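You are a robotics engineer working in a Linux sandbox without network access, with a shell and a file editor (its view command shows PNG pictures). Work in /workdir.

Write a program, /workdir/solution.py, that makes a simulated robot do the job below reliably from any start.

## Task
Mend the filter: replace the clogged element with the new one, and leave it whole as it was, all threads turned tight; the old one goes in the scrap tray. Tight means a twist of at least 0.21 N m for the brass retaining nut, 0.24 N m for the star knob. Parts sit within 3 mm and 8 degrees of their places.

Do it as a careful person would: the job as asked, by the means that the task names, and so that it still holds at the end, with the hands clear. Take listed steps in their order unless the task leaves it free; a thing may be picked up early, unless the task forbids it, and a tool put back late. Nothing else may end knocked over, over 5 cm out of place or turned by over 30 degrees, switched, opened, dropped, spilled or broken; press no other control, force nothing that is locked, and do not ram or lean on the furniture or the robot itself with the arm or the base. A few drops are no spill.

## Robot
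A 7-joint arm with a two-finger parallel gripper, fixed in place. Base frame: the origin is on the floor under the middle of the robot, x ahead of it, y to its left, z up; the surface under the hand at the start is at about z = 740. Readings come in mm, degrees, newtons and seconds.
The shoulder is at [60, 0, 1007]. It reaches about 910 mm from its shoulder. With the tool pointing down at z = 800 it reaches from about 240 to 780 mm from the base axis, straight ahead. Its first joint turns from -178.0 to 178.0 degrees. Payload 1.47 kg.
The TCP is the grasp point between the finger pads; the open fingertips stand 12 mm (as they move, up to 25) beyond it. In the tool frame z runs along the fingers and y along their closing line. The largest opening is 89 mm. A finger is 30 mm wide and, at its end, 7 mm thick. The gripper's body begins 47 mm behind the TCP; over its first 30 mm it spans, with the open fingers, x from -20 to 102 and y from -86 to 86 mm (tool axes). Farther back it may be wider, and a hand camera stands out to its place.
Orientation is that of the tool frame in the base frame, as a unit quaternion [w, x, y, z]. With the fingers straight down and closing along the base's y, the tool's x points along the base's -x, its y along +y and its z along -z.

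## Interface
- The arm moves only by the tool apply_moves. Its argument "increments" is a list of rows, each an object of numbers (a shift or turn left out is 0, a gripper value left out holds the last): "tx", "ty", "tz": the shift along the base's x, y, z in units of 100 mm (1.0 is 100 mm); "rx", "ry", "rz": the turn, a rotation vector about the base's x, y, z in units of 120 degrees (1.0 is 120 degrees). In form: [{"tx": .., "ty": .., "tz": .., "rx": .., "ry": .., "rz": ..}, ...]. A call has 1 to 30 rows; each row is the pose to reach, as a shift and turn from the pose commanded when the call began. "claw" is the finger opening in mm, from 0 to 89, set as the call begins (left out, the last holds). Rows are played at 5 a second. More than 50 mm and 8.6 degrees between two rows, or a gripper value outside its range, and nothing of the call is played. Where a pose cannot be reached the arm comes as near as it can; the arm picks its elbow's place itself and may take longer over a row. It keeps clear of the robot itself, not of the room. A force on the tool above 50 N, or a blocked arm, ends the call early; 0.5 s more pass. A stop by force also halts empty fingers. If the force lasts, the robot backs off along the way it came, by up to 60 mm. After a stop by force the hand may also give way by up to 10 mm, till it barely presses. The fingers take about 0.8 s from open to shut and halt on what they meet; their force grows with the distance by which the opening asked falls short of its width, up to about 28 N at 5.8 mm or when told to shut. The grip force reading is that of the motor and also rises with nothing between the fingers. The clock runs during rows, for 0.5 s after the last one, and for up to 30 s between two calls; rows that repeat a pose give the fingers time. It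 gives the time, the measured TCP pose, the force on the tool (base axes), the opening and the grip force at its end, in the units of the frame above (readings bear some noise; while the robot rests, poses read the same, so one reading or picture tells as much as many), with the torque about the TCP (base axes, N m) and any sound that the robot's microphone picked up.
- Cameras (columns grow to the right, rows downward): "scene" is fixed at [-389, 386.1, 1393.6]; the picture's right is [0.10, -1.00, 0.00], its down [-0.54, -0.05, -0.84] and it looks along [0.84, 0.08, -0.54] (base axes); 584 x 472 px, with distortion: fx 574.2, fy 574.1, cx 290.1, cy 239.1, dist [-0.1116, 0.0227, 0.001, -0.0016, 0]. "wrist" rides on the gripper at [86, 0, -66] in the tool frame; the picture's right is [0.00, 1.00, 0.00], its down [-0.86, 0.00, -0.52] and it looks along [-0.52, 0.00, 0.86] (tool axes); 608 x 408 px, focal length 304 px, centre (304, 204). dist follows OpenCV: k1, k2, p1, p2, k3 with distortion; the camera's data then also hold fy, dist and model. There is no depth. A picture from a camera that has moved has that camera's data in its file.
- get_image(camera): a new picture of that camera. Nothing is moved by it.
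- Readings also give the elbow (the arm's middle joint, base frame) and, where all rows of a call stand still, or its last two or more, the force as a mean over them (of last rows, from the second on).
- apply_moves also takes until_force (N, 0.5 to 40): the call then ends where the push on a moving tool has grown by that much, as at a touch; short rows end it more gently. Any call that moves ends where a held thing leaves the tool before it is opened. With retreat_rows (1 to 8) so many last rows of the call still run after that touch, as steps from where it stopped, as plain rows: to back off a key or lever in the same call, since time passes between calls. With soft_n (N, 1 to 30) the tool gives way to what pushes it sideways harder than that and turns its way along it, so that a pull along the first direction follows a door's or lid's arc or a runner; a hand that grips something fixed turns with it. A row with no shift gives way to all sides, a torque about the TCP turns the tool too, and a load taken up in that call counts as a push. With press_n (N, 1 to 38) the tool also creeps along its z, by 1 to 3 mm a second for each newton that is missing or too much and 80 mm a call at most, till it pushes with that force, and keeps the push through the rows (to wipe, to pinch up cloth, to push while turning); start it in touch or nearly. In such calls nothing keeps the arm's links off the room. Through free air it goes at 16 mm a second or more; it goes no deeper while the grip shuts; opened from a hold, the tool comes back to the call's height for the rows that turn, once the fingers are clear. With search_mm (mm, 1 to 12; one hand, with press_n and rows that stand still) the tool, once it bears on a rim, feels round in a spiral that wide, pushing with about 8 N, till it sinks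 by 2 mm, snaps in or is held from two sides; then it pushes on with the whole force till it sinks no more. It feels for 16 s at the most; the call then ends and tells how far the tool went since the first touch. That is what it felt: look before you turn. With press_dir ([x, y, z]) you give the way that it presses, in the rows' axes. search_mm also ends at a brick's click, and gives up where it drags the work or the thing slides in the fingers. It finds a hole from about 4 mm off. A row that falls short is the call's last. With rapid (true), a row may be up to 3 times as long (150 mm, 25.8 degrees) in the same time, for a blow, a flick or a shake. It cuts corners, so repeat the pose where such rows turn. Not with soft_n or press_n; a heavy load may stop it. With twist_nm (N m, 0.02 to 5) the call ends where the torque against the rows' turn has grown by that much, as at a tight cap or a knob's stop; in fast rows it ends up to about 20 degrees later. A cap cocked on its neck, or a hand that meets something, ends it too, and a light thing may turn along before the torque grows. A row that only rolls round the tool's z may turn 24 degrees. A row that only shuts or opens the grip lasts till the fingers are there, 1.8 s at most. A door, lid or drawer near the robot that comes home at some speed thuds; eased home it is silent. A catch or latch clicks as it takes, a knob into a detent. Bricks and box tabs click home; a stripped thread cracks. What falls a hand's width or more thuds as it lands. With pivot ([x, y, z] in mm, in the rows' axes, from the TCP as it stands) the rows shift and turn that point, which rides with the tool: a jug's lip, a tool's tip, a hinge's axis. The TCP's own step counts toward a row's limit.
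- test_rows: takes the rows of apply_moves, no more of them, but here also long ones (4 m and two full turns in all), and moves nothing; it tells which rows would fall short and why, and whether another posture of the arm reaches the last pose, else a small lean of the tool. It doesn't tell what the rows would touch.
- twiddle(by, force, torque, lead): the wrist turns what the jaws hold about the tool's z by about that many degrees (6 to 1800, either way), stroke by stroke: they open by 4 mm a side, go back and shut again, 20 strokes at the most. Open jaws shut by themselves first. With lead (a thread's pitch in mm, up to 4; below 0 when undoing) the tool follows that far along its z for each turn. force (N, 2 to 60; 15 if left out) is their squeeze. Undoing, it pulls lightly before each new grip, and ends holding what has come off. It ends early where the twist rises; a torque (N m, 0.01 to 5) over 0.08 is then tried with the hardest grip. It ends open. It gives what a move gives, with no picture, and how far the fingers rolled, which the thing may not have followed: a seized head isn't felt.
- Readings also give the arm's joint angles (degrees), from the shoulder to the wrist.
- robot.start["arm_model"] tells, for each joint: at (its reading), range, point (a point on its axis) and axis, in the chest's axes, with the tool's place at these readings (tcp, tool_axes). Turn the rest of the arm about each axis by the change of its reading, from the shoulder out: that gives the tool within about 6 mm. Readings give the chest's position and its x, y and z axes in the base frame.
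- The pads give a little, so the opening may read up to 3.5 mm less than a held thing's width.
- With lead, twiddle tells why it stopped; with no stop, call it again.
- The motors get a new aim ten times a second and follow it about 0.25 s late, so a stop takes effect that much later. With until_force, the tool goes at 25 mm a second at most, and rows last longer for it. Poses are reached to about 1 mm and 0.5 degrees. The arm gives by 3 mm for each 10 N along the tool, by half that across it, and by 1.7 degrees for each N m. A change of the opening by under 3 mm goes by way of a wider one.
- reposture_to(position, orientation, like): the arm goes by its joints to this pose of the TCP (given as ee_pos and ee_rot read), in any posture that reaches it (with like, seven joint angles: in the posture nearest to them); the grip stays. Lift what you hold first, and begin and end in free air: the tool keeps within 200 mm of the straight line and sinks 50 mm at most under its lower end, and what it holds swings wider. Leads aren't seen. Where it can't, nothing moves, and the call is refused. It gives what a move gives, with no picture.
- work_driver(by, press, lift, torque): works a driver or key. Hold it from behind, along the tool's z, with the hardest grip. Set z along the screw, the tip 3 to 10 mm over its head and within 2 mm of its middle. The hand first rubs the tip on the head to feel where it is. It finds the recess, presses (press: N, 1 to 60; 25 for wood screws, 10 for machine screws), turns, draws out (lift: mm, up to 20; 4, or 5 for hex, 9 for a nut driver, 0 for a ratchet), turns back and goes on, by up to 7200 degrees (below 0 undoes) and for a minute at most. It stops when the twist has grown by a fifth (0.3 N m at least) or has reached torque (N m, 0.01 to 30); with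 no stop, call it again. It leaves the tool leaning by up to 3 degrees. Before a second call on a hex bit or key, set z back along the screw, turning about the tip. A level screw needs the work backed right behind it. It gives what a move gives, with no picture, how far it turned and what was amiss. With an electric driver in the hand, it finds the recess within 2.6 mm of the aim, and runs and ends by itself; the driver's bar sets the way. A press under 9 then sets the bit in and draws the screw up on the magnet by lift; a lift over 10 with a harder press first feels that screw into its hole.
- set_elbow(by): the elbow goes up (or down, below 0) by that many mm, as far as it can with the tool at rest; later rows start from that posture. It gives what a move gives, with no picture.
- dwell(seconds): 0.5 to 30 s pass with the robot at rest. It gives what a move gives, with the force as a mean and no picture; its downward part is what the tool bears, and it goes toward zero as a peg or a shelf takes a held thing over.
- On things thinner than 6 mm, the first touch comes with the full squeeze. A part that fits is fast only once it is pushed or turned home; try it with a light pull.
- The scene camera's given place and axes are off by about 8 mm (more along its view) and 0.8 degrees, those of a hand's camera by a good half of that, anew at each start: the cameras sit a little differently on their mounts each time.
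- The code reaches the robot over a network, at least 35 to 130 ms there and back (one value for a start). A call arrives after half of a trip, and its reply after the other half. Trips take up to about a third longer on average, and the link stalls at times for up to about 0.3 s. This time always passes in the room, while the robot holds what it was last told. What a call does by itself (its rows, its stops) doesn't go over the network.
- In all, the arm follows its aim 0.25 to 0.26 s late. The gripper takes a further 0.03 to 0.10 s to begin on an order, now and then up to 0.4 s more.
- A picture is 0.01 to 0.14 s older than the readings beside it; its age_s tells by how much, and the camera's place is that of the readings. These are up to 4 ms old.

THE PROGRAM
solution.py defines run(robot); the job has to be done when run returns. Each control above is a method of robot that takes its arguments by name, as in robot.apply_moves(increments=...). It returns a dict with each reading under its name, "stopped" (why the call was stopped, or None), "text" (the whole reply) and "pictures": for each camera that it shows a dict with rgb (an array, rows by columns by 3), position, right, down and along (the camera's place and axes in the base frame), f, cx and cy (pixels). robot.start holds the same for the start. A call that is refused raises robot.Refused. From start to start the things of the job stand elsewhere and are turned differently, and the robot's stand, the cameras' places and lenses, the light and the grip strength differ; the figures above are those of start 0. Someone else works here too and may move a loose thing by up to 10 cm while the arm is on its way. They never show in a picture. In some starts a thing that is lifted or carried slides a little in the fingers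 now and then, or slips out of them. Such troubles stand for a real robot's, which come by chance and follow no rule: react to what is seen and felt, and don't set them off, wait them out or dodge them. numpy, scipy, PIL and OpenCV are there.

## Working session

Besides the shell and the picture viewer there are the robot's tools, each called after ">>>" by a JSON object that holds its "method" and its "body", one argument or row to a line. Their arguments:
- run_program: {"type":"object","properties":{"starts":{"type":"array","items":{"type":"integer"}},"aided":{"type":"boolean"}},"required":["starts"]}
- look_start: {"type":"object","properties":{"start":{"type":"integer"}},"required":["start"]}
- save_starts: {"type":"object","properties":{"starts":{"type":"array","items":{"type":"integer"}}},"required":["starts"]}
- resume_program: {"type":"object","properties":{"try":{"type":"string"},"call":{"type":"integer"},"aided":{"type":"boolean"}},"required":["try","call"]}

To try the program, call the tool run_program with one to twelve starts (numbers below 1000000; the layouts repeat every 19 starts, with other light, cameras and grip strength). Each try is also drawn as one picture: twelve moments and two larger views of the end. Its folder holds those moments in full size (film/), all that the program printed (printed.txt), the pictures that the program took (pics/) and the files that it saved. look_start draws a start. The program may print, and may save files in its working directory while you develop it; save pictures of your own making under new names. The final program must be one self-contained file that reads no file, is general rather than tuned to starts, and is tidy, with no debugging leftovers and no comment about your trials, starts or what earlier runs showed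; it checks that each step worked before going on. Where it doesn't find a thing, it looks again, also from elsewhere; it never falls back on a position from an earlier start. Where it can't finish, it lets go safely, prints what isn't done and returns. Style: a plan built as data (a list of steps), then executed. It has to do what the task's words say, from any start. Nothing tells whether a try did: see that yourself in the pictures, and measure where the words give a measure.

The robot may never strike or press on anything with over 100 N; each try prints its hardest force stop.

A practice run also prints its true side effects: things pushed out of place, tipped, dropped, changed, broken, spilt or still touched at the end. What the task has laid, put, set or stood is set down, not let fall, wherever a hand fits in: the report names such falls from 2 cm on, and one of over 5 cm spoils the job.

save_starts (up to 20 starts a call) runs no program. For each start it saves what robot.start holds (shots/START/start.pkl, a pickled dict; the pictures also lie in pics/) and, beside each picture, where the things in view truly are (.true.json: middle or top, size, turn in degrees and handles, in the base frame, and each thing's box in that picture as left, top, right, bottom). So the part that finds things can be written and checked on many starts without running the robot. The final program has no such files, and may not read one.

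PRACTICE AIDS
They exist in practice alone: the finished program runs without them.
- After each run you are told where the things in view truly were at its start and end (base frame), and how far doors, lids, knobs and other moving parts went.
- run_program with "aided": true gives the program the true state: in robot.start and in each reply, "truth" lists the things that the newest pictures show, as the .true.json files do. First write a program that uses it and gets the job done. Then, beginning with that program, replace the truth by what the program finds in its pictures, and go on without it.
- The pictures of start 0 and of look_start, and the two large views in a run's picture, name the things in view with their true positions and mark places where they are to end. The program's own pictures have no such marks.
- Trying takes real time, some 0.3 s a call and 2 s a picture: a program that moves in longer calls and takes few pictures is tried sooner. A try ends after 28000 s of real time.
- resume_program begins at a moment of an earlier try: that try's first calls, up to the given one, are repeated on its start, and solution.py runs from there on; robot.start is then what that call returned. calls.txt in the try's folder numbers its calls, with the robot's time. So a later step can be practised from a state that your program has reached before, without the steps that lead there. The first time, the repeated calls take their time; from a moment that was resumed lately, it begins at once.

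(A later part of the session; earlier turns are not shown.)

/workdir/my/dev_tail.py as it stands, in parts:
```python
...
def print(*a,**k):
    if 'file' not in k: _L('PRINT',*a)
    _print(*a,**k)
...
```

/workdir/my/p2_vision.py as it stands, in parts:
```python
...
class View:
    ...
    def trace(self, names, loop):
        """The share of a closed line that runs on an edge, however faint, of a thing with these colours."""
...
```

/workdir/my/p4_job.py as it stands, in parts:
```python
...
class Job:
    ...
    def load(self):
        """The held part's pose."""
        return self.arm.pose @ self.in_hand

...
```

```bash
cd /workdir; sed -n 1,400p my/p4_job.py
```

```text
# ---------------------------------------------------------------------------------------------
# The job
# ---------------------------------------------------------------------------------------------

BOARD_TOP = 740.0 - TABLE   # a first guess; the filter's pictures give the true height
TWIST = 0.4                 # N m, what both threads are tightened to
IN_LINE = 12                # degrees between a part's axis and the fingers that count as in line
PLAY = 18                   # how much wider than a part the fingers open to take it
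HOVER = 45                  # from this high a part is set down slowly: the fingers clear it, should it fall
STROKE = 216                # degrees of one turn of the wrist on a thread
NUDGES = [(0, 0), (0, 0), *circle(1.1, 5), (0, 0), *circle(2.1, 9)]     # where a part feels for the rod

# From the roomiest grasp to the tightest: the hand's clearance, the fingers' play, and how far the
# pads may bear aside of the part's pinch point and short of it.
GRASPS = [(14, PLAY, [0], 0), (4, PLAY, [0], 0), (1, 8, [0, 8, -8], 0), (1, 8, [0], 9)]


def lean(held):
    """The angle, about the closing line, between a held part's axis and the fingers."""
    return np.degrees(np.arctan2(-held.axis[0], -held.axis[2]))


def hovering(point):
    """A tool pose high over a point, in free air."""
    return tool_pose(at_height(point, 1120), outward(point), 10)


class Job:
    def __init__(self, robot):
        self.robot, self.arm = robot, Arm(robot)
        self.mount = self.arm.pose.inverse() @ camera_pose(robot.start["pictures"]["wrist"])
        self.parts = make_parts()
        self.bench = None
        self.held = None        # the part in the hand
        self.in_hand = None     # its pose in the tool's frame
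        self.steep = False      # whether close looks are taken steeply; changes when a search has failed

    @property
    def load(self):
        """The held part's pose."""
        return self.arm.pose @ self.in_hand

    # -- Moving

    def move(self, *goals, **options):
        """Move, and make sure that what is held stays. Returns whether an asked-for touch came."""
        stopped = self.arm.move(*goals, **options)
        if self.held and (self.arm.gap < self.held.width - 8 or "left the" in (stopped or "")):
            part, self.held = self.held, None
            raise Trouble(f"the {part.name} slipped out of the fingers")
        if stopped and "until_force" not in options:
            raise Trouble(f"the arm was stopped: {stopped}")
        if goals and not stopped and self.arm.fell_short and np.linalg.norm(self.arm.aim.p - goals[-1].p) > 5:
            raise OutOfReach("the arm falls short of its goal")
        return bool(stopped)

    def clearances(self, poses, gaps=None, but=None, loaded=True):
        """How far the arm, and what it holds, stay from each of the obstacles at each of these poses."""
        spheres = hand_spheres(gaps or [self.arm.gap])
        if self.held and loaded:
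            spheres = np.r_[spheres, np.insert(self.in_hand.to_world(self.held.solid.points[::3]), 3, 0, axis=1)]
        spheres = np.array([np.r_[np.c_[q.to_world(spheres[:, :3]), spheres[:, 3]], forearm_spheres(q)] for q in poses])
        return self.bench.clearances(spheres[..., :3], spheres[..., 3], but)

    def clearance(self, *arguments, **options):
        return self.clearances(*arguments, **options).min()

    def travel(self, goal, settle=2):
        """Go to a pose. If a joint comes near its end, go there anew from a better posture."""
        with suppress(OutOfReach):
            self.go(goal, settle)
            if self.arm.joint_room > 10:
                return
        self.unwind()
        self.go(goal, settle)

    def unwind(self):
        """Bring the elbow back on top and the wrist to mid-range, high above the filter."""
        above = hovering(self.bench.rod(0))
        try:
            self.go(above, settle=0)
        except OutOfReach:
            self.arm.move(self.arm.aim.at_height(above.p[2]))
        if self.arm.pose.p[2] > above.p[2] - 100:
            with suppress(self.robot.Refused):
                self.arm.straighten(above)

    def go(self, goal, settle):
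        """Go to a pose by the lowest way that is clear and that the wrist can follow."""
        def raised(pose, z):
            pose = pose.at_height(max(z, pose.p[2]))
            for _ in range(30):
                if stretch(pose) > 628:
                    pose = pose.shifted(-5 * direction(outward(pose.p)))
            return pose

        def drawback(route):
            """The arm may be close to a thing only while it draws away from it or closes in for good."""
            poses = [start, *self.arm.path(route, 15), goal]
            gaps, widest = self.clearances(poses), np.maximum.accumulate
            wanted = np.minimum(18, np.minimum(widest(gaps), widest(gaps[::-1])[::-1]) - 2)
            if min(map(stretch, poses[1:])) < 200 or (gaps < np.minimum(wanted, 3)).any():
                return np.inf
            return max(0, (wanted - gaps).max()) + 6 * (min(map(wrist_room, poses)) < room)

        start = self.arm.aim
        room = min(0, wrist_room(start) - 5, wrist_room(goal) - 5)
        heights = np.arange(max(start.p[2], goal.p[2]), 1180, 20)
        routes = [[goal]] + [[raised(start, z), raised(goal, z), goal] for z in heights]
        route = next((route for route in routes if drawback(route) == 0), None) or min(routes, key=drawback)
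        if drawback(route) == np.inf:
            raise Trouble("there is no clear way for the arm")
        self.move(*route, settle=settle)

    def open_to(self, gap):
        if abs(self.arm.gap - gap) > 3:
            self.arm.grip(gap)

    # -- Looking

    def picture(self):
        """The hand camera's view, less the fingers."""
        tool = self.arm.pose
        view = View(self.robot.get_image(camera="wrist")["pictures"]["wrist"], tool @ self.mount, tool)
        return view.without([tool.to_world(finger) for finger in finger_hulls(self.arm.gap)])

    def look(self):
        """The hand camera's view past the fingers and what they hold."""
        return self.picture().without([self.held.corners(self.load)] if self.held else [])

    def views(self, wishes, but=None):
        """Pictures from those viewpoints, each a target, distance, facing and pitch, that can be had."""
        gap = self.arm.gap if self.held else 89
        ray = self.mount.R @ unit(np.array([0, -0.3 if self.held else 0, 1]))
        for target, distance, facing, wished in wishes:
            for pitch in sorted(range(0, 41, 10), key=lambda pitch: abs(pitch - wished)):
                pose = tool_pose(target, facing, pitch)
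                pose = pose.shifted(-pose.R @ (self.mount.p + distance * ray))
                if (within_reach(pose) and stretch(pose) > 300 and self.clearance([pose], [gap]) > 25
                        and (not but or self.bench.in_sight((pose @ self.mount).p, target[None, None], but))):
                    with suppress(OutOfReach):
                        self.travel(pose)
                        self.open_to(gap)
                    yield self.look()
                    break

    def overviews(self):
        """Pictures of the bench from one side after the other."""
        away = heading(self.bench.frame.R[:, 1])
        return self.views((self.bench.at(x, y, 0).p, distance, away + aside, 20) for x, y, distance, aside in (
            (0, 60, 430, 0), (-170, 110, 330, 35), (170, 60, 330, -35), (-120, -40, 330, -70),
            (120, -40, 330, 70), (0, 170, 330, 0), (-200, 200, 330, 90), (200, 200, 330, -90)))

    def examine(self, thing, point):
        """Look at a point from three sides. Returns whether the thing is there; if so, notes how it lies."""
        views = []
        for asides in ((100, 80, 120, 60), (0, 25, -25), (-100, -80, -120, -60)):
            wishes = ((point, distance + 2 * thing.radius, outward(point) + aside, 20 if self.steep else 0)
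                      for aside, distance in product(asides, (150, 220)))
            views += islice(self.views(wishes, thing), 1)
        spots = point + [(x, y, 0) for x, y in product(range(-20, 21, 5), repeat=2)]
        score, pose = self.bench.best_guess(thing, views, spots, 5) if views else (0, None)
        if score > FOUND:
            self.bench.put(thing, pose)
        return score > FOUND

    def seek(self, thing):
        """Search the whole bench for a thing, and examine whatever looks like it."""
        spacing = int(np.clip(thing.radius / 2.5, 7, 16))
        spots = self.bench.grid(range(-350, 371, spacing), range(-180, 361, spacing))
        for view in chain([self.look()], self.overviews()):
            score, pose = self.bench.best_guess(thing, [view], spots, spacing)
            if score > LIKELY:
                point = pose.to_world(thing.middle)
                if self.examine(thing, point):
                    return
                spots = spots[level_distance(spots.T, point) > 20]
        self.steep = not self.steep
        raise Trouble(f"the {thing.name} is nowhere to be seen")

    def find(self, thing, needed=LIKELY):
        """Update a thing's pose: from where the hand is, else from all round its place, else seek it."""
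        if thing.pose is not None:
            if self.bench.recognise(thing, self.look(), needed):
                return
            if self.bench.on_rod(thing):
                self.find(self.bench.filter)
            if self.examine(thing, thing.centre):
                return
        self.seek(thing)

    def inspect(self):
        """Measure how the held part sits between the fingers: as it did, or sunk straight down."""
        part, view = self.held, self.picture()
        down = unit(-view.tool.R[2] * [1, 0, 1])
        hinge = Pose(self.in_hand.to_world(UP * part.pinch), turn(swing(UP, down)))

        def sitting(x):
            """From a shift across, sideways and down, a tilt between the pads and a spin."""
            slide, spin = np.insert(x[..., :4], [3, 4], 0, axis=-1), np.insert(x[..., 4:], [0] * 5, 0, axis=-1)
            return hinge @ Pose.of(slide) @ (hinge.inverse() @ self.in_hand @ Pose.of(spin))

        def score(rows, coarse):
            return part.solid.match(view, view.tool @ sitting(rows), 2 * coarse)

        def fitted(depths, odds):
            seeds = np.array([(0, 0, depth, 0, spin) for depth in depths for spin in range(0, part.period or 1, 18)])
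            free = seeds.std(0) > 0
            row, _ = climb(score, seeds, free * (0, 0, 2, 0, 8))
            x, _ = fit_edges([part.solid], [view], lambda x, _: self.mount.inverse() @ sitting(row + x),
                             np.where(free, 1, (0.7, 0.4, 0.2, 0.3, 1)) * (1, 1, 1, 1, 3), (3, 2))
            value = score((row + x)[None], 0.25)[0] * part.solid.sharpness(view, view.tool @ sitting(row + x))
            return odds * value, sitting(row + x)

        value, pose = best_of([fitted([0], 1), fitted(range(-12, int(part.height / 3) + 16, 4), 0.92)])
        if value < 0.06:
            raise Trouble(f"the {part.name} does not sit well in the fingers")
        self.in_hand = pose

    # -- Finding the filter

    def sightings(self):
        """Pictures that may show the filter: the fixed camera's, and the hand's from all round."""
        first = outward(self.arm.pose.p)
        for bearing in (first, 45, 0, 90, -45, -90):
            if bearing != first:
                with suppress(OutOfReach):
                    self.move(tool_pose(at_height(SHOULDER + 430 * direction(bearing), 1130), bearing, 20), settle=2)
            picture = self.robot.get_image(camera="scene")["pictures"]["scene"]
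            yield View(picture, camera_pose(picture))
            yield self.look()

    def find_filter(self):
        """Find the filter roughly, then measure it and the hand camera's mount together."""
        self.open_to(89)
        self.move(self.arm.aim.at_height(max(self.arm.aim.p[2], 1120)))
        everywhere = np.array([(x, y, BOARD_TOP) for x in range(-400, 900, 12) for y in range(-850, 850, 12)])
        for view in self.sightings():
            frame, score = find_housing(view, everywhere, 12)
            if score < 0.13:
                continue
            with suppress(self.robot.Refused):
                self.arm.straighten(hovering(frame.p))
            with suppress(OutOfReach):
                self.move(hovering(frame.p), settle=2)
            frame, score = find_housing(self.look(), everywhere[np.linalg.norm(everywhere - frame.p, axis=1) < 90], 8)
            if score > 0.2:
                self.calibrate(frame)
                return
        raise Trouble("the filter is nowhere to be seen")

    def calibrate(self, frame):
        views = []
        for aside, ahead, height, pitch in ((100, -30, 240, 14), (90, 0, 178, 0), (0, 35, 195, -18),
                                            (-90, 0, 178, 0), (-100, -30, 240, 14)):
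            facing = outward(frame.p) + aside
            with suppress(OutOfReach):
                self.move(tool_pose(frame.p + ahead * direction(facing) + height * UP, facing, pitch), settle=3)
            views.append(self.look())

        def relative(x, view):
            return (view.tool @ self.mount @ Pose.of(x[4:])).inverse() @ frame @ Pose.of([*x[:3], 0, 0, x[3]])

        x, share = fit_edges([PLATE, HOUSING], views, relative, (5, 5, 3, 2, 5, 5, 5, 0.6, 0.6, 0.6),
                             reaches=(20, 14, 8, 4, 3, 2))
        if share < 0.5:
            raise Trouble("the filter's outline does not fit its pictures")
        self.mount = self.mount @ Pose.of(x[4:])
        self.bench = Bench(frame @ Pose.of([*x[:3], 0, 0, x[3]]), list(self.parts.values()))
        for name in ("knob", "cover", "nut", "old"):
            self.parts[name].pose = self.bench.at(0, 0, self.parts[name].seat)

    def survey(self):
        """Find the leaflet, the tray and the new element."""
        self.bench.mark_leaflet(list(islice(self.overviews(), 1)))
        for thing in (self.parts["new"], self.bench.tray):
            self.find(thing)

    # -- Picking up and setting down

    def pinching(self, part, pose, facing, pitch, aside=0, short=0):
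        """The tool pose that pinches a part resting at `pose`, with the fingertips off the surface
        and, if it is to be stood up from this hold, short of its foot."""
        angle = abs(lean(tool_pose(UP, facing, pitch).inverse() @ pose))
        pinch = part.pinch if angle < IN_LINE else min(part.pinch, 0.7 * part.height)
        tool = tool_pose(pose.to_world(UP * pinch), facing, pitch) @ Pose.of([aside, 0, -14 - short, 0, 0, 0])
        floor = pose.to_world(part.middle) - UP * part.stature(angle_between(pose.axis, UP))
        for point, normal in [(floor, UP)] + [(pose.p, pose.axis)] * int(angle < 60):
            tips = tool.to_world(fingertips(part.width))
            tool = tool.shifted(normal * max(0, 3.5 - ((tips - point) @ normal).min()))
        return tool

    def has_room(self, tool, part, slack, play=PLAY):
        """Whether the hand, open by `play` more than the part's width, can come to this pose along its fingers."""
        way = [tool, tool.backed(30), tool.backed(60)]
        return all(map(within_reach, way)) and self.clearance(way, [part.width, part.width + play], part, False) > slack

    def plan_grasp(self, part, suits=lambda tool: True):
        """The tool pose that pinches a part as nearly in line with it as there is room for, and the
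        opening for it; None if there is none."""
        usual = self.rod_facing() if self.bench.on_rod(part) else outward(part.centre)
        if abs(part.pose.axis[2]) < 0.9:
            facings = heading(part.pose.axis) + np.array([0, 180])
        elif part.period:
            facings = heading(part.pose.R[:, 0]) + np.arange(18, 360, 36)
        else:
            facings = usual + np.arange(0, 360, 15)
        options = []
        for pose, facing, pitch in product(part.either_way(), facings, range(-40, 61, 5)):
            tool = tool_pose(pose.p, facing, pitch)
            angle = abs(lean(tool.inverse() @ pose))
            if (angle < 100 or not part.reversible) and suits(tool):
                options.append((angle + abs(wrap(facing - usual)) / 12, pose, facing, pitch))
        options.sort(key=lambda option: option[0])
        for slack, play, asides, short in GRASPS:
            for (_, *option), aside in product(options, asides):
                tool = self.pinching(part, *option, aside, short)
                if self.has_room(tool, part, slack, play):
                    return tool, part.width + play
        return None, None

    def plan_drag(self, part):
        """The tool pose that sets the shut fingertips on top of a part, and the shift from there
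        towards the open."""
        def openness(shift):
            way = part.centre + np.outer((0.25, 0.5, 0.75, 1), shift)
            room = self.bench.clearances(way[:, None], but=part).min(1)
            return np.minimum(room, 60).sum() + 0.3 * shift @ to_free_spot

        to_free_spot = unit(self.bench.free_spots(part)[0] - part.centre)
        shifts = sorted((44 * direction(angle) for angle in range(0, 360, 20)), key=openness, reverse=True)
        top = part.centre + UP * part.stature(180 - part.tilt)
        for shift, pitch, aside in product(shifts[:8], (0, 20, -20, 35), (0, 180, 90, 270)):
            tool = tool_pose(top - 4 * unit(shift) - 3 * UP, heading(shift) + aside, pitch).backed(fingertip(0))
            way = [tool.backed(60), tool, tool.shifted(shift / 2), tool.shifted(shift)]
            if all(map(within_reach, way)) and self.clearance(way, [0], part) > 2:
                return tool, shift
        raise Trouble(f"the {part.name} lies where the hand cannot get at it")

    def drag_out(self, part):
        """Press lightly on a part that lies too tight for a hold, and draw it into the open."""
        tool, shift = self.plan_drag(part)
        self.open_to(0)
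        self.travel(tool.backed(60))
        self.move(tool.backed(-8), step=3, until_force=3)
        self.move(self.arm.aim.shifted(shift), step=4, press_n=4)
        self.move(self.arm.aim.backed(60), step=20, settle=2)
        if not self.examine(part, part.centre + shift / 2):
            self.seek(part)

    def make_room(self, part):
        """Move away another part that stands close by; if there is none, draw this one into the open."""
        loose = [other for other in self.parts.values() if other is not part and other.pose is not None
                 and not self.bench.on_rod(other) and not self.bench.in_tray(other)]
        for other in loose:
            if level_distance(other.centre, part.centre) < 90 and self.plan_grasp(other)[0] is not None:
                self.pick(other)
                self.set_down([p for p in self.bench.free_spots(other) if level_distance(p, part.centre) > 120])
                return
        self.drag_out(part)

    def approach(self, part):
        """Bring the open fingers round a part, checking on the way that it is still there. One that
        is hidden from close by, but is found again in the same place, is taken by touch. Whatever
        has slipped out of the fingers is found first, as it may lie in the way."""
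        for lost in [other for other in self.parts.values() if other.pose is None]:
            self.find(lost)
        barred, confirmed = [], False
        for _ in range(6):
            grasp, opening = self.plan_grasp(part, lambda tool: all(turned(tool, other) > 25 for other in barred))
            if self.arm.wound_up:
                self.unwind()
            if grasp is None and not self.bench.on_rod(part):
                self.make_room(part)
                barred, confirmed = [], False
                continue
            if grasp is None:
                break
            self.open_to(min(opening, self.arm.gap))
            self.travel(grasp.backed(60))
            self.open_to(opening)
            before, touched = part.centre, False
            if not confirmed:
                self.find(part)
                grasp, opening = self.plan_grasp(part, lambda tool: turned(tool, self.arm.aim) < 20)
            if grasp is not None and np.linalg.norm(grasp.backed(60).p - self.arm.aim.p) < 15:
                self.open_to(opening)
                self.travel(grasp.backed(45), settle=0)
                before = part.centre
                touched = self.move(grasp, step=5, settle=2, until_force=5)
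                if touched and np.linalg.norm(self.arm.pose.p - grasp.p) < 4.5:
                    touched = self.move(self.arm.aim.backed(2.5), settle=2)
                if not touched and (confirmed or self.bench.recognise(part, self.look())
                                    and level_distance(part.centre, before) < 3):
                    return
                self.move(grasp.backed(60), step=20, settle=2)
                self.find(part)
            confirmed = level_distance(part.centre, before) < 3
```

```bash
cd /workdir; sed -n 400,770p my/p4_job.py
```

```text
            confirmed = level_distance(part.centre, before) < 3
            if touched and confirmed:
                barred.append(grasp)
        raise Trouble(f"the fingers do not get round the {part.name}")

    def shut_on(self, part):
        opening = self.arm.gap
        if abs(self.arm.grip(0) - part.width) > 4:
            self.arm.grip(opening)
            raise Trouble(f"the fingers missed the {part.name}")

    def take(self, part):
        """Lift a part clear of the rod or the surface. The shut fingers have centred and squared it."""
        rise = ROD_TIP + 12 - self.bench.height_of(part.pose.p) if self.bench.on_rod(part) else 25
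        seen = min((self.arm.pose.inverse() @ pose for pose in part.either_way()), key=lambda q: q.axis[2])
        squared = turn(swing(seen.axis, seen.axis * [1, 0, 1])) @ seen.R
        self.in_hand = Pose(seen.to_world(UP * part.pinch) * [1, 0, 1] - part.pinch * squared[:, 2], squared)
        self.held, part.pose = part, None
        if self.move(self.arm.aim.shifted(UP * rise), step=5, until_force=12):
            self.move(self.arm.aim.shifted(-UP * rise), step=4, until_force=15)
            self.release(self.load)
            raise Trouble(f"the {part.name} does not come free")

    def pick(self, part):
        if self.held is part:
            return
        self.approach(part)
        if part.pitch and self.bench.on_rod(part):
            self.unscrew(part)
        else:
            self.shut_on(part)
        self.take(part)

    def release(self, pose):
        """Let go of the held part, which is to rest at this pose, back off and see where it is."""
        part, self.held = self.held, None
        part.pose = pose
        self.arm.grip(part.width + 14)
        self.move(self.arm.aim.backed(60), step=20, settle=2)
        if abs(lean(self.in_hand)) < IN_LINE or not self.examine(part, part.centre):
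            self.find(part, LIKELY if self.bench.on_rod(part) else CERTAIN)

    def carrying(self, centre, facing, tilt=0.0):
        """The tool pose that puts the held part's centre at a point, with its axis at this tilt."""
        tool = tool_pose(centre, facing, tilt - lean(self.in_hand))
        return tool.shifted(-tool.R @ self.in_hand.to_world(self.held.middle))

    def putting(self, spot, facing, tilt):
        """The tool pose at which the held part, or else a fingertip, meets the surface at a spot."""
        floor = self.bench.floor(spot)
        tool = self.carrying(at_height(spot, floor + self.held.stature(tilt)), facing, tilt)
        return tool.shifted(UP * max(0, floor - tool.to_world(fingertips(self.held.width))[:, 2].min()))

    def plan_rest(self, spots, for_good):
        """The spot, facing and tilt at which to rest the held part: as upright as can be and,
        unless it is to stay there, with room for a better hold."""
        part = self.held
        tilts = [sign * tilt for tilt in part.tilts if tilt % 90 == 0 for sign in (1, -1)[:1 + bool(tilt)]]
        for tilt in (tilt for tilt in tilts if -46 < tilt - lean(self.in_hand) < 61):
            for slack, spot, aside in product((14, 4), spots[:40], sorted(range(-105, 106, 15), key=abs)):
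                facing = outward(spot) + aside
                tool = self.putting(spot, facing, tilt)
                if not (self.has_room(tool.shifted(UP * 2.5), part, slack) and within_reach(tool.shifted(UP * HOVER))
                        and self.clearance([tool.shifted(UP * 5)]) > slack):
                    continue
                if tilt == 0 or for_good or self.has_room(
                        self.pinching(part, tool @ self.in_hand, facing + 180 * (tilt < 0), 60), part, slack):
                    return spot, facing, tilt
        raise Trouble(f"there is no place to set the {part.name} down")

    def set_down(self, spots, for_good=False):
        """Lower the held part onto the first of the spots that has room, till it touches."""
        part = self.held
        for _ in range(5):
            spot, facing, tilt = self.plan_rest(spots, for_good)
            self.travel(self.putting(spot, facing, tilt).shifted(UP * HOVER))
            self.inspect()
            goal = self.putting(spot, facing, tilt)
            if self.plan_rest(spots, for_good)[2] != tilt or not within_reach(goal.backed(60)):
                continue
            touched = (self.move(goal.shifted(UP * 8), step=5, until_force=3)
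                       or self.move(goal.shifted(-UP * 8), step=2.5, until_force=3))
            if touched and self.arm.pose.p[2] < goal.p[2] + 6:
                rest = self.carrying(at_height(spot, self.bench.floor(spot) + part.stature(tilt)), facing, tilt)
                self.release(rest @ self.in_hand)
                return
            self.move(self.arm.aim.shifted(UP * 30), step=20)
            before = self.in_hand.p
            self.inspect()
            if touched and np.linalg.norm(self.in_hand.p - before) < 4:
                spots = [other for other in spots if level_distance(other, spot) > part.radius]
        raise Trouble(f"the {part.name} finds no rest")

    # -- Putting a part on the rod

    def rod_facing(self):
        """The facing at which the hand camera looks along the filter's plate."""
        along = heading(self.bench.filter.pose.R[:, 0])
        return min((along, along + 180), key=lambda facing: abs(wrap(facing - outward(self.bench.rod(0)) - 10)))

    def over_rod(self, foot):
        """The tool pose that holds the part on the rod's axis with its foot at this height."""
        return self.carrying(self.bench.rod(foot) + self.held.middle, self.rod_facing())

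    def has_good_hold(self):
        """Whether the held part can be taken all the way down the rod as it sits in the fingers."""
        part = self.held
        return abs(lean(self.in_hand)) < IN_LINE and self.clearance(
            [self.over_rod(part.thread_start)], [part.width, part.width + 14], loaded=False) > 1.5

    def bring_over_rod(self, part):
        """Hold a part over the rod's tip, setting it down for a new hold as often as it takes."""
        for _ in range(8):
            self.pick(part)
            if self.has_good_hold():
                self.travel(self.over_rod(ROD_TIP + 14))
                self.inspect()
                self.find(self.bench.filter)
                if self.has_good_hold():
                    self.travel(self.over_rod(ROD_TIP + 14), settle=0)
                    return
            self.set_down(self.bench.free_spots(part))
        raise Trouble(f"the {part.name} does not get in line with the fingers")

    def lower_onto_rod(self, part):
        """Lower the part to its seat or its thread. Where it catches, measure again and try beside."""
        foot = ROD_TIP + 2
        for x, y in NUDGES:
            above = self.over_rod(foot + 3).shifted([x, y, 0])
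            rise = min(2 * level_distance(above.p, self.arm.aim.p), 20)
            if foot < ROD_TIP + 2 or rise > 8:
                above = above.shifted(UP * rise)
                self.move(self.arm.aim.at_height(above.p[2]), step=5, until_force=12)
            self.move(above, step=5, settle=2, until_force=8)
            goal = self.over_rod(part.thread_start - 9).shifted([x, y, 0])
            touched = self.move(goal, step=3, until_force=7)
            self.inspect()
            self.bench.recognise(self.bench.filter, self.look())
            foot = self.bench.height_of(self.load.p)
            if touched and foot < part.thread_start + 2.5 and level_distance(self.load.p, self.bench.rod(0)) < 4:
                return
            if not self.has_good_hold():
                break
        raise Trouble(f"the {part.name} does not go over the rod")

    # -- Threads

    def regrip(self, part, wrist):
        """Take a new hold of a part on the rod, with the wrist near this angle."""
        self.open_to(part.width + 13)
        angle = wrist_angle(self.arm.aim) - wrist
        if part.period:
            angle = 36 * round(angle / 36)
        if abs(angle) > 5:
            self.arm.roll(angle)
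        hold = self.bench.rod(self.bench.height_of(part.pose.p) + part.pinch + 14)
        self.move(tool_pose(hold, attitude(self.arm.aim)[0]), step=5, settle=2)
        self.shut_on(part)

    def stroke(self, part, angle, **options):
        """Turn a gripped part along its thread. Returns whether the twist ended the stroke."""
        height = self.bench.height_of(part.pose.p)
        rise = np.clip(height + part.pitch * angle / 360, part.seat, max(height, part.thread_start)) - height
        stopped = self.arm.roll(angle, rise, **options)
        part.pose = part.pose @ Pose.of([0, 0, rise, 0, 0, angle])
        return bool(stopped)

    def is_threaded(self, part):
        """Pull lightly on a gripped part."""
        before = self.arm.pose.p[2]
        if self.move(self.arm.aim.shifted(UP * 4.5), step=1.5, until_force=5):
            return True
        if self.arm.pose.p[2] < before + 1.2:
            self.move(self.arm.aim.shifted(-UP * 4.5), step=1.5)
            return True
        part.pose = part.pose.shifted(UP * 4.5)
        return False

    def unscrew(self, part):
        for _ in range(20):
            self.regrip(part, STROKE / 2)
            self.stroke(part, STROKE)
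            near_the_end = self.bench.height_of(part.pose.p) > part.thread_start - 0.4 * part.pitch
            if near_the_end and not self.is_threaded(part):
                return
        raise Trouble(f"the {part.name} does not come off its thread")

    def start_thread(self, part):
        """Turn a part under light pressure till its thread has caught."""
        for _ in range(5):
            self.regrip(part, -STROKE / 2)
            self.stroke(part, -STROKE, pace=12, press_n=3, twist_nm=0.15)
            if self.is_threaded(part):
                return
            self.move(self.arm.aim.shifted(-UP * 4.5), step=1.5, until_force=3)
            part.pose = part.pose.at_height(self.bench.rod(part.thread_start)[2])
        raise Trouble(f"the thread of the {part.name} does not catch")

    def run_down(self, part):
        """Turn a part down to its seat, slowly at the end."""
        for _ in range(20):
            self.regrip(part, -STROKE / 2)
            near = self.bench.height_of(part.pose.p) - part.seat < 1.7 * part.pitch
            if self.stroke(part, -STROKE, pace=8 if near else 22, twist_nm=0.12):
                return
        raise Trouble(f"the {part.name} does not come to a stop")

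    def tighten(self, part):
        """Turn in small steps till the twist is reached or the fingers slip."""
        for _ in range(3):
            self.arm.grip(part.width + 13)
            idle = self.arm.twist
            self.regrip(part, -STROKE / 4)
            twists = []
            while len(twists) < 30 and max(twists, default=0) < TWIST:
                self.arm.roll(-4)
                twists.append(self.arm.twist - idle)
            if max(twists) > 1.3 * part.tight:
                print(f"The {part.name} is turned tight, to {max(twists):.2f} N m.")
                return
        raise Trouble(f"the {part.name} does not get tight")

    # -- The steps of the plan

    def take_off(self, name):
        """Take a part off the filter and rest it on the board."""
        part = self.parts[name]
        self.pick(part)
        self.set_down(self.bench.free_spots(part))
        if self.bench.on_rod(part):
            raise Trouble(f"the {part.name} is still on the filter")

    def scrap(self, name):
        part, tray = self.parts[name], self.bench.tray
        try:
            self.pick(part)
        except Trouble:
            if part.pose is not None and self.bench.in_tray(part):
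                return
            raise
        self.travel(self.carrying(tray.centre + UP * 110, outward(tray.centre), lean(self.in_hand)))
        self.find(tray)
        self.set_down([tray.pose.to_world(np.array([x, y, 0])) for x, y in product((0, -22, 22), repeat=2)], True)
        self.check_tray(name)

    def check_tray(self, name):
        part = self.parts[name]
        self.find(self.bench.tray)
        self.find(part)
        if not self.bench.in_tray(part):
            raise Trouble(f"the {part.name} is not in the tray")

    def is_fitted(self, part, height):
        return self.bench.on_rod(part) and self.bench.height_of(part.pose.p) < height + 3.5

    def check_fitted(self, part, height):
        if not self.is_fitted(part, height):
            raise Trouble(f"the {part.name} does not sit where it should on the filter")

    def put_on(self, name):
        """Lower a part over the rod till it rests on its seat or on the start of its thread."""
        part = self.parts[name]
        self.bring_over_rod(part)
        self.lower_onto_rod(part)
        self.release(self.load)
        self.check_fitted(part, part.thread_start)

    def screw_tight(self, name):
        part = self.parts[name]
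        if not self.is_fitted(part, part.thread_start):
            self.put_on(name)
        self.approach(part)
        self.check_fitted(part, part.thread_start)
        self.start_thread(part)
        self.run_down(part)
        self.tighten(part)
        self.arm.grip(part.width + 14)
        self.move(self.arm.aim.backed(60), step=20, settle=2)
        self.find(part)
        self.check_fitted(part, part.seat)

    def stand_back(self):
        """Leave the hand above the bench, and see from there that the old element is still in the tray."""
        next(self.overviews(), None)
        try:
            self.check_tray("old")
        except Trouble:
            self.scrap("old")
        next(self.overviews(), None)

    # -- When a step goes wrong

    def put_away(self):
        """Rest the held part on the board: with care if that works, else by touch alone."""
        part = self.held
        rise = max(0, ROD_TIP + 14 - self.bench.height_of(self.load.p))
        self.move(self.arm.aim.shifted(UP * rise), step=5, until_force=15)
        try:
            self.set_down(self.bench.free_spots(part))
        except Trouble:
            if self.held:
                spot = self.bench.free_spots(part)[0]
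                self.travel(tool_pose(spot + UP * (part.height + 50), outward(spot)))
                self.move(self.arm.aim.at_height(spot[2]), step=3, until_force=3)
                self.held = None

    def back_off(self):
        """Get the hand empty and into free air."""
        with suppress(Trouble, self.robot.Refused):
            self.move(settle=3)
            if self.held:
                self.put_away()
        if self.held:
            self.arm.move(self.arm.aim.shifted(-UP * 300), step=4, until_force=3)
            self.held = None
        self.arm.grip(min(89, max(self.arm.gap + 14, 50)))
        self.arm.move(self.arm.aim.backed(30), step=5, until_force=15)

    def give_up(self):
        self.arm.move(self.arm.aim.at_height(max(1000, self.arm.aim.p[2])), step=5, until_force=15)


@dataclass
class Step:
    aim: str
    action: callable
    arguments: tuple = ()


PLAN = [
    Step("find the filter", Job.find_filter),
    Step("find the new element and the tray", Job.survey),
    Step("unscrew the star knob", Job.take_off, ("knob",)),
    Step("lift the cover off", Job.take_off, ("cover",)),
    Step("unscrew the retaining nut", Job.take_off, ("nut",)),
    Step("put the clogged element in the scrap tray", Job.scrap, ("old",)),
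    Step("put the new element on", Job.put_on, ("new",)),
    Step("put the retaining nut on", Job.put_on, ("nut",)),
    Step("turn the retaining nut tight", Job.screw_tight, ("nut",)),
    Step("put the cover on", Job.put_on, ("cover",)),
    Step("put the star knob on", Job.put_on, ("knob",)),
    Step("turn the star knob tight", Job.screw_tight, ("knob",)),
    Step("check the result with the hand clear", Job.stand_back),
]


def carry_out(job, step, attempts=10):
    for _ in range(attempts):
        try:
            step.action(job, *step.arguments)
            return True
        except (Trouble, job.robot.Refused) as trouble:
            print(f"{step.aim}: {trouble}")
            job.back_off()
    return False


def run(robot):
    job = Job(robot)
    for i, step in enumerate(PLAN):
        if not carry_out(job, step):
            job.give_up()
            print("Not done: " + "; ".join(left.aim for left in PLAN[i:]))
            return
    print("The filter has its new element and both threads are tight.")
```

```bash
cd /workdir; cat my/x_cover.py; cat my/dev_tail.py; cat my/st.sh my/lg.sh; my/st.sh 035_start1010 1 80 200
```

```text
# ---- practice only: lay parts in awkward places on purpose
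_R=np.random.default_rng(); _D=dict(drop=None)
def _tr(j,p): j.robot.get_image(camera='wrist'); t=_S['truth'].get(_N[_key(j,p)]); return t and (t['centre'],t['tilt'])
def _lay(j,p,x,y,h):
    g=Job.plan_grasp
    Job.plan_grasp=lambda j,q,s=lambda t:True: g(j,q,lambda t:s(t) and (q is not p or 38<angle_between(t.axis,-UP)<52 and t.R[2,0]>0))
    try: j.pick(p)
    finally: Job.plan_grasp=g
    spot=(j.bench.tray.pose.p+j.bench.frame.R@[x-195,y-95,0]); h+=heading(j.bench.frame.R[:,0]); tilt=90*np.sign(lean(j.in_hand))
    for up,facing in product(range(12,50,4),_R.permutation([h,h+180])):
        g=j.carrying(at_height(spot,j.bench.floor(spot)+p.radius+up),facing,tilt)
        if within_reach(g) and within_reach(g.shifted(UP*50)) and j.clearance([g],[p.width+10],loaded=False)>3: break
    else: _L('CANNOT LAY'); j.set_down(j.bench.free_spots(p)); return
    j.travel(g.shifted(UP*50)); j.move(g,step=10,settle=2); j.arm.grip(p.width+10); j.arm.move(g.shifted(UP*70)); j.arm.grip(0)
    _L('LAID',p.name,x,y,'from',up,_tr(j,p)); j.move(settle=1)
def _invert(j,p):
    ex,fi,rc=Job.examine,Job.find,Bench.recognise
    Job.examine=lambda *a:True; Job.find=lambda *a:None; Bench.recognise=lambda *a:True
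    try:
        p.pose=p.flipped(p.pose); j.pick(p); j.set_down(j.bench.free_spots(p))
        Job.examine=ex; j.examine(p,p.centre); Job.examine=lambda *a:True
        p.pose=p.flipped(p.pose); j.pick(p); j.set_down(j.bench.free_spots(p))
    finally: Job.examine,Job.find,Bench.recognise=ex,fi,rc
    _L('INVERTED',p.name,_tr(j,p))
    for j.steep in _R.permutation([False,True]): j.examine(p,p.centre)
def _throw(j,p):
    j.pick(p); spots=j.bench.free_spots(p); spot=spots[_R.integers(min(8,len(spots)))]
    aims=[j.bench.tray.pose.p,j.bench.rod(0)]
    to=unit(at_height(min(aims,key=lambda q:level_distance(q,spot)*_R.uniform(.6,1.4))-spot,0))
    g=tool_pose(spot+UP*(p.height+_R.uniform(70,130)),outward(spot),_R.uniform(-10,25)); j.travel(g)
    j.arm.move(g.shifted(to*_R.uniform(15,40)),step=40,claw=float(p.width+12)); j.arm.grip(0); _L('DROPPED',p.name); j.move(settle=1)
def _stress(j,name):
    p=j.parts[name]; act,_D['drop']=_D['drop'],None
    if act: act[0](j,p,*act[1:])
    j.bring_over_rod(p); _L('OVER ROD',name,_tr(j,p)); _D['res']=(_tr(j,p) or [0,None])[1]
    j.set_down(j.bench.free_spots(p))
def run(robot):
    np.set_printoptions(legacy='1.25',suppress=True)
    j=Job(_Rob(robot)); res=[]; U=lambda a,b:int(_R.uniform(a,b))
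    for st in PLAN[:4]: 
        if not carry_out(j,st): return
    other=[(195+U(-30,30),35-31,0),(195-26,95,90),(195,95+26,0),(U(-100,60),170+31,0)]
    for name,act in [('cover',(_lay,104,U(30,100),90)),('cover',(_invert,)),('cover',(_lay,*other[U(0,4)])),('new',(_lay,*[(113,U(30,100),90),(195-36,95,90),(U(-100,60),192,0)][U(0,3)])),('cover',(_throw,))]:
        _L('==== STEP stress',name,act[0].__name__,act[1:]); _D.update(drop=act,res=None); t0=j.arm.state['t']; ok=_co(j,Step('stress '+name,_stress,(name,)),4); res.append((name,act[0].__name__,act[1:],ok,_D['res'],round(j.arm.state['t']-t0)))
        if not ok: j.give_up(); break
    _pk.dump(_S.get('trace'),open('trace.pkl','wb')); print(res)
_wrap(Job,'drag_out',lambda j,r,p:_L('SHOVED',_D['pre2'],'->',_tr(j,p)),lambda j,p:_D.update(pre2=_tr(j,p)))
_wrap(Job,'make_room',None,lambda j,p:_L('MAKEROOM',_key(j,p)))
_wrap(Part,'odds',lambda p,r,q,v:_S.setdefault('sc',[]).append(('odds',round(float(r),2))))


# ======================= development harness (not part of the final file) =======================
import pickle as _pk, time as _tm, sys as _sys
_N={'knob':'star knob','cover':'filter cover','nut':'brass retaining nut','old':'clogged element','new':'element','filter':'filter head'}
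_S=dict(n=0,calls=0,truth={},log=open('log.txt','w'),job=None,pic=None)
def _L(*a):
    j=_S['job']; print(f"[{_S['calls']} t{j.arm.state['t']:.0f}]" if j else '',*a,file=_S['log'],flush=True)
class _Rob:
    def __init__(s,r): s.r=r; s.start=r.start; s.Refused=r.Refused
    def __getattr__(s,n):
        f=getattr(s.r,n)
        def g(**k):
            r=f(**k); _S['calls']+=1
            if n=='get_image':
                _S['pic']=list(r['pictures'].values())[0]; _S['truth']={t['name']:t for t in r.get('truth',[]) if 'centre' in t}
            else:
                o={a:b for a,b in k.items() if a!='increments'}
                if r.get('stopped') or 'short' in r['text'] or 'reach' in r['text'] or 'press_n' in k or 'sound' in r['text'] or n!='apply_moves':
                    _L('  CALL',n,o if n=='apply_moves' else '',r['ee_pos'],'F',r['ft_force'],'T',r['wrist_torque'][2],'gap',r['finger_gap'],'|',r['stopped'],'|',' '.join(l for l in r['text'].split('\n') if not l.split(':')[0] in('t','ee_pos','ee_rot','ft_force','wrist_torque','finger_gap','grip_force','joint angles','elbow','chest position','chest axes','truth','mean force'))[:400])
                _S.setdefault('trace',[]).append((r['t'],o,r['ee_pos'],r['ee_rot'],r['ft_force'],r['wrist_torque'],r['finger_gap'],r['grip_force'],r['joint angles'],r['stopped']))
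            return r
        return g
def _key(job,th):
    for k,p in job.parts.items():
        if p is th: return k
    return 'tray' if th.name=='scrap tray' else 'filter'
def _err(job,th,pose):
    t=_S['truth'].get(_N.get(_key(job,th),'scrap tray'))
    if pose is None or t is None: return 'no truth' if pose is not None else None
    return f"err {(pose.to_world(th.middle)-t['centre']).round(1)} tilt {angle_between(pose.axis,UP):.1f}/{t['tilt']}"
def _wrap(cls,name,after=None,before=None):
    f=getattr(cls,name)
    def g(s,*a,**k):
        if before: before(s,*a,**k)
        r=f(s,*a,**k)
        if after: after(s,r,*a,**k)
        return r
    setattr(cls,name,g)
def _look(j,v):
    _S['n']+=1; who='/'.join(_sys._getframe(i).f_code.co_name for i in (4,3)).replace('g/',''); d=dict(_S['pic']); T=lambda q:None if q is None else (q.p,q.R)
    d.update(p=v.tool.p,R=v.tool.R,gap=j.arm.gap,truth=_S['truth'],mount=T(j.mount),bench=T(j.bench and j.bench.frame),parts={k:T(p.pose) for k,p in j.parts.items()},tray=T(j.bench and j.bench.tray.pose),filter=T(j.bench and j.bench.filter.pose),
      leaflet=T(j.bench.leaflet[0].pose) if j.bench and j.bench.leaflet else None,held=j.held and _key(j,j.held),in_hand=T(j.in_hand),who=who,call=_S['calls'])
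    _pk.dump(d,open(f"v{_S['n']:03d}.pkl",'wb'))
_wrap(Job,'picture',_look)
def _judge(th,r,p,v): _S.setdefault('sc',[]).append((round(float(r[0]),2),round(angle_between(r[1].axis,UP))))
_wrap(Thing,'judge',_judge)
def _rec(b,r,th,v,*a):
    j=_S['job']; k=_key(j,th); sc=_S.pop('sc',[None])[-1]
    if k=='filter':
        t=_S['truth'].get('filter head'); _S['fil']=f"(filter {sc and sc[0]} at {b.frame.to_local(th.pose.p)[:2].round(1)} e{t and round(level_distance(t['centre'],th.pose.p),1)})"
        if _sys._getframe(2).f_code.co_name=='recognise' and r: return
    _L(f"v{_S['n']} recognise",k,r,sc,*([] if k=='filter' else [_err(j,th,th.pose),th.pose is not None and b.frame.to_local(th.pose.p).round(1)]),_S.pop('fil',''))
_wrap(Bench,'recognise',_rec)
_wrap(Bench,'best_guess',lambda b,r,th,vs,*a:_L(f"v{_S['n']} guess{len(vs)}",_key(_S['job'],th),round(r[0],2),_S.pop('sc',None),_err(_S['job'],th,r[1]),r[1] and b.frame.to_local(r[1].to_world(th.middle)).round()))
_climb=climb
def climb(*a,**k):
    r=_climb(*a,**k); _S['climb']=r[1]; return r
_fh=find_housing
def find_housing(*a):
    r=_fh(*a); _L('housing',r[0] and (r[0].p.round(1),round(heading(r[0].R[:,0]),1)),round(r[1],2)); return r
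_wrap(Job,'inspect',lambda j,r:_L(f"v{_S['n']} inspect",_key(j,j.held),round(_S['climb'],2),'was',_S['was'],'now',j.in_hand.p.round(1),round(lean(j.in_hand),1),_err(j,j.held,j.arm.pose@j.in_hand),'gap',j.arm.gap),lambda j:_S.update(was=(j.in_hand.p.round(1),round(float(lean(j.in_hand)),1))))
_wrap(Job,'calibrate',lambda j,r,f:_L('calibrated',j.bench.frame.p.round(2),round(heading(j.bench.frame.R[:,0]),2),j.mount.p.round(2),_S['truth'].get('filter cover',{}).get('centre')))
_wrap(Job,'plan_grasp',lambda j,r,p,*s:_L('grasp',_key(j,p),*([None] if r[0] is None else [r[0].p.round(1),'wrist',round(wrist_angle(r[0])),'lean',round(lean(r[0].inverse()@p.pose)),'play',round(r[1]-p.width)])))
_wrap(Job,'plan_rest',lambda j,r,s,g:_L('rest',j.bench.frame.to_local(r[0]).round(),round(wrap(outward(r[0])-r[1])),r[2]))
_wrap(Job,'stroke',lambda j,r,p,a,**k:_L('stroke',_key(j,p),a,k,r,'h',round(j.bench.height_of(p.pose.p),1),'F',j.arm.force,'T',j.arm.twist,'gap',j.arm.gap))
_wrap(Arm,'roll',lambda a,r,x,*_,**k:abs(x)<5 and _L('  tw',a.twist))
_wrap(Job,'unwind',lambda j,r:_L('UNWOUND',_S['q'],'->',j.arm.state['joint angles'],'held',j.held and j.held.name),lambda j:_S.update(q=j.arm.state['joint angles']))
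_wrap(Job,'plan_drag',lambda j,r,p:_L('SHOVE',_key(j,p),'tilt',round(p.tilt),'at',j.bench.frame.to_local(p.centre).round(),'tips',j.bench.frame.to_local(r[0].backed(-25).p).round(),'by',(r[1]@j.bench.frame.R).round(),'lean',round(angle_between(r[0].axis,-UP))))
_mv=Job.move
def _move(j,*g,**k):
    f=_sys._getframe(1)
    if f.f_code.co_name=='go':
        d=f.f_locals['drawback'](list(g))
        if d>0: _L('DRAWBACK',round(d,1),[q.p.round() for q in g])
    return _mv(j,*g,**k)
Job.move=_move
_co=carry_out
def carry_out(job,step):
    _L('==== STEP',step.aim); _S['job']=job
    r=_co(job,step); _pk.dump(_S.get('trace'),open('trace.pkl','wb')); return r
_print=print
def print(*a,**k):
    if 'file' not in k: _L('PRINT',*a)
    _print(*a,**k)
_run=run
def run(robot):
    np.set_printoptions(legacy='1.25',suppress=True)
    _run(_Rob(robot)); print('t',_S['job'].arm.state['t'],'calls',_S['calls'],'pics',_S['n'])
#!/bin/bash
# st.sh run n [lines]: the n-th stress step, compact
awk -v n=$2 '/STEP/{ if($0~/stress/)k++ } k==n' /workdir/runs/$1/log.txt | grep -v "recognise filter True" | sed "s/array//; s/  */ /g; s/stopped in row \([0-9]*\): the force on the tool changed.*/TOUCH r\1/; s/joints allow.*//; s/CALL apply_moves//; s/recognise/rec/; s/'until_force'/uf/; s/(filter.*//; s/was ((\(.*\)) now/\1 ->/; s/ t[0-9]*\]/]/" | cut -c1-${4:-200} | head -${3:-40}
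#!/bin/bash
# compact view of a log: lg.sh run [from-pattern]
awk -v pat="${2:-STEP}" '$0~pat{p=1} p' /workdir/runs/$1/log.txt | grep -v "CALL.*until_force': 5}.*row's line" | sed "s/array//; s/  */ /g; s/stopped in row \([0-9]*\): the force on the tool changed.*/TOUCH r\1/; s/stopped in row \([0-9]*\): the torque grew.*/TWIST r\1/; s/joints allow a turn about the tool's z of: [^]]*]//; s/CALL apply_moves//; s/; the commanded pose.*//" | awk '/ tw /{printf "%s ",$4; next} {print}' | cut -c1-${3:-230}
[121] ==== STEP stress cover _lay (104, 54, 90)
[121] grasp cover [563.4 44.4 832.6] wrist -31 lean -40 play 18
[124] v25 rec cover True (0.91, 0) err [-1. -0.6 0.9] tilt 0.0/0 [ 51. 129.8 0. ] 
[124] grasp cover [562.6 44.2 832.6] wrist -31 lean -40 play 18
[127] v26 rec cover True (0.89, 0) err [-1. -0.5 0.9] tilt 0.0/0 [ 50.9 129.8 0. ] 
[135] LAID cover 104 54 from 20 ([495.0, -5.0, 787.0], 90)
[136] PRINT stress cover: the cover slipped out of the fingers
[140] v27 guess1 cover 0.74 [(0.21, 0), (0.74, 90), (0.14, 180), (0.29, 0)] err [-1.4 0.4 0.9] tilt 90.0/90 [105. 53. 29.]
[147] v30 guess3 cover 0.83 [(0.08, 0), (0.83, 90), (0.14, 180), (0.83, 90), (0.69, 90), ('odds', 1.1), ('odds', 1.0)] err [-0.3 0.1 0.9] tilt 90.0/90 [105. 54. 29.]
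[147] grasp cover [516.7 -5. 810.5] wrist 0 lean -80 play 8
[150] v31 rec cover True (0.87, 90) err [-0.1 0.1 0.9] tilt 90.0/90 [105. 9.5 29. ] 
[150] grasp cover [516.9 -4.9 810.5] wrist -1 lean -80 play 8
[153] v32 rec cover True (0.74, 90) err [-0.1 0.1 0.9] tilt 90.0/90 [105. 9.5 29. ] 
[155] rest [ 50. 130. 0.] -75 -90
[157] v33 inspect cover 0.82 [-62.5, 0. , 33.7]), -80.1 -> [-62.6 0.1 37. ] -80.2 err [-0.5 -0.4 0.2] tilt 90.0/89 gap 56.6
[157] rest [ 50. 130. 0.] -75 -90
[159]  {uf: 3} [574.4, 73.4, 812.6] F [-0.1, 0.1, 0.8] T 0.02 gap 56.6 | TOUCH r7
[168] v36 guess3 cover 0.86 [(0.1, 0), (0.86, 90), (0.12, 180), (0.86, 90), (0.74, 90), ('odds', 1.05), ('odds', 0.84)] err [-0.3 -0.1 0.9] tilt 90.0/90 [ 49. 130. 29.]
[168] grasp cover [575.4 80.7 794.9] wrist 108 lean 30 play 18
[171] v37 rec cover True (0.84, 90) err [-0.5 0.9 0.9] tilt 90.0/90 [ 93. 123.2 29. ] 
[171] grasp cover [575.2 81.6 794.9] wrist 108 lean 30 play 18
[174] v38 rec cover True (0.61, 90) err [-0.6 0.6 0.9] tilt 90.0/90 [ 93.3 122.9 29. ] 
[176] rest [ 50. 130. 0.] 0 0
[178] v39 inspect cover 0.78 [31.8, -0. , 69.7]), 29.8 -> [30.3 -0.2 70.2] 29.2 err [0.4 0.3 0.2] tilt 0.8/0 gap 57.1
[178] rest [ 50. 130. 0.] 0 0
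[180]  {uf: 3} [578.1, 51.8, 835.0] F [0.3, 0.1, -0.2] T 0.01 gap 57.1 | TOUCH r6
[189] v42 guess3 cover 0.71 [(0.7, 0), (0.12, 90), (0.49, 180), (0.71, 0), (0.49, 180), ('odds', 2.93), ('odds', 1.0)] err [ 0.4 -0.1 0.9] tilt 0.0/0 [ 50. 130. 45.]
[189] grasp cover [570.4 50.9 838.9] wrist 0 lean 0 play 18
[192] v43 rec cover True (0.68, 0) err [ 0.3 -0.1 0.9] tilt 0.0/0 [ 49.5 130.1 0. ] 
[192] grasp cover [570.3 50.9 838.9] wrist 0 lean 0 play 18
[195] v44 rec cover True (0.79, 0) err [ 0.4 -0.1 0.9] tilt 0.0/0 [ 49.5 130.2 0. ] 
[199] v45 inspect cover 0.77 [ 0.5, 0. , 79.6]), -0.1 -> [ 0.5 0.1 79.7] 0.3 err [0.3 0.4 0.9] tilt 0.3/0 gap 57.2
[202] OVER ROD cover ([440.0, 100.0, 959.0], 0)
[203] rest [ 50. 130. 0.] 0 0
[205] v47 inspect cover 0.82 [ 0.5, 0.1, 79.7]), 0.3 -> [ 0. -0. 79.9] 0.1 err [-0.7 -0.1 1. ] tilt 0.3/1 gap 57.2
[205] rest [ 50. 130. 0.] 0 0
[207]  {uf: 3} [570.1, 50.6, 838.6] F [-0.5, 0.5, -0.1] T 0.0 gap 57.2 | TOUCH r6
[210] v48 rec cover True (0.69, 0) err [-0. -0.4 0.9] tilt 0.0/0 [ 49.8 129.8 0. ] 
```

```bash
cd /workdir; cat my/sv.py; python3 my/sv.py 3 1 035_start1010/v031 035_start1010/v032 035_start1010/v033 035_start1010/v034 035_start1010/v035 035_start1010/v036; python3 - <<'E'
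import pickle
tr=pickle.load(open('/workdir/runs/035_start1010/trace.pkl','rb'))
for v in (30,31,32,33,34,35,36,37):
    d=pickle.load(open(f'/workdir/runs/035_start1010/v{v:03d}.pkl','rb'))
    print(v,d['call'],d['truth'].get('scrap tray'),d['tray'][0].round(1))
E
sed -n 150,160p runs/035_start1010/calls.txt | cut -c1-250
```

```text
import sys,pickle,glob,cv2,numpy as np
fs=[f for a in sys.argv[3:] for f in sorted(glob.glob('runs/'+a+'.pkl'))]; cols=int(sys.argv[1]); sc=float(sys.argv[2]); L=[]
for f in fs:
    d=pickle.load(open(f,'rb')); im=cv2.resize(d['rgb'][:,:,::-1].copy(),None,fx=sc,fy=sc,interpolation=cv2.INTER_AREA if sc<1 else cv2.INTER_CUBIC)
    cv2.putText(im,f[5:-4].replace('start','')+' '+d['who'],(4,14),0,.45,(0,0,255),1,cv2.LINE_AA); L.append(im)
while len(L)%cols: L.append(0*L[0])
cv2.imwrite('my/v.png',np.vstack([np.hstack(L[i:i+cols]) for i in range(0,len(L),cols)]))
30 147 {'name': 'scrap tray', 'centre': [535.0, -95.0, 773.0], 'size': [120.0, 120.0, 30.0], 'yaw': -90.0, 'tilt': 0, 'foot_top_z': [758.0, 788.0]} [535.2 -95.4 758.9]
31 150 {'name': 'scrap tray', 'centre': [535.0, -95.0, 773.0], 'size': [120.0, 120.0, 30.0], 'yaw': -90.0, 'tilt': 0, 'foot_top_z': [758.0, 788.0]} [535.2 -95.4 758.9]
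32 153 {'name': 'scrap tray', 'centre': [535.0, -95.0, 773.0], 'size': [120.0, 120.0, 30.0], 'yaw': -90.0, 'tilt': 0, 'foot_top_z': [758.0, 788.0]} [535.2 -95.4 758.9]
33 157 {'name': 'scrap tray', 'centre': [667.0, 56.0, 793.0], 'size': [120.0, 120.0, 30.0], 'yaw': 8.0, 'tilt': 42, 'foot_top_z': [740.0, 847.0]} [535.2 -95.4 758.9]
34 164 {'name': 'scrap tray', 'centre': [667.0, 56.0, 793.0], 'size': [120.0, 120.0, 30.0], 'yaw': 8.0, 'tilt': 42, 'foot_top_z': [740.0, 847.0]} [535.2 -95.4 758.9]
35 166 {'name': 'scrap tray', 'centre': [667.0, 56.0, 793.0], 'size': [120.0, 120.0, 30.0], 'yaw': 8.0, 'tilt': 42, 'foot_top_z': [740.0, 847.0]} [535.2 -95.4 758.9]
36 168 {'name': 'scrap tray', 'centre': [667.0, 56.0, 793.0], 'size': [120.0, 120.0, 30.0], 'yaw': 8.0, 'tilt': 42, 'foot_top_z': [740.0, 847.0]} [535.2 -95.4 758.9]
37 171 {'name': 'scrap tray', 'centre': [667.0, 56.0, 793.0], 'size': [120.0, 120.0, 30.0], 'yaw': 8.0, 'tilt': 42, 'foot_top_z': [740.0, 847.0]} [535.2 -95.4 758.9]
150 280.9 s get_image
151 282.1 s apply_moves
152 284.9 s apply_moves
153 285.0 s get_image
154 290.9 s apply_moves
155 292.4 s apply_moves
156 296.2 s apply_moves
157 296.2 s get_image
158 299.0 s apply_moves
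159 300.9 s apply_moves
160 301.9 s apply_moves
```

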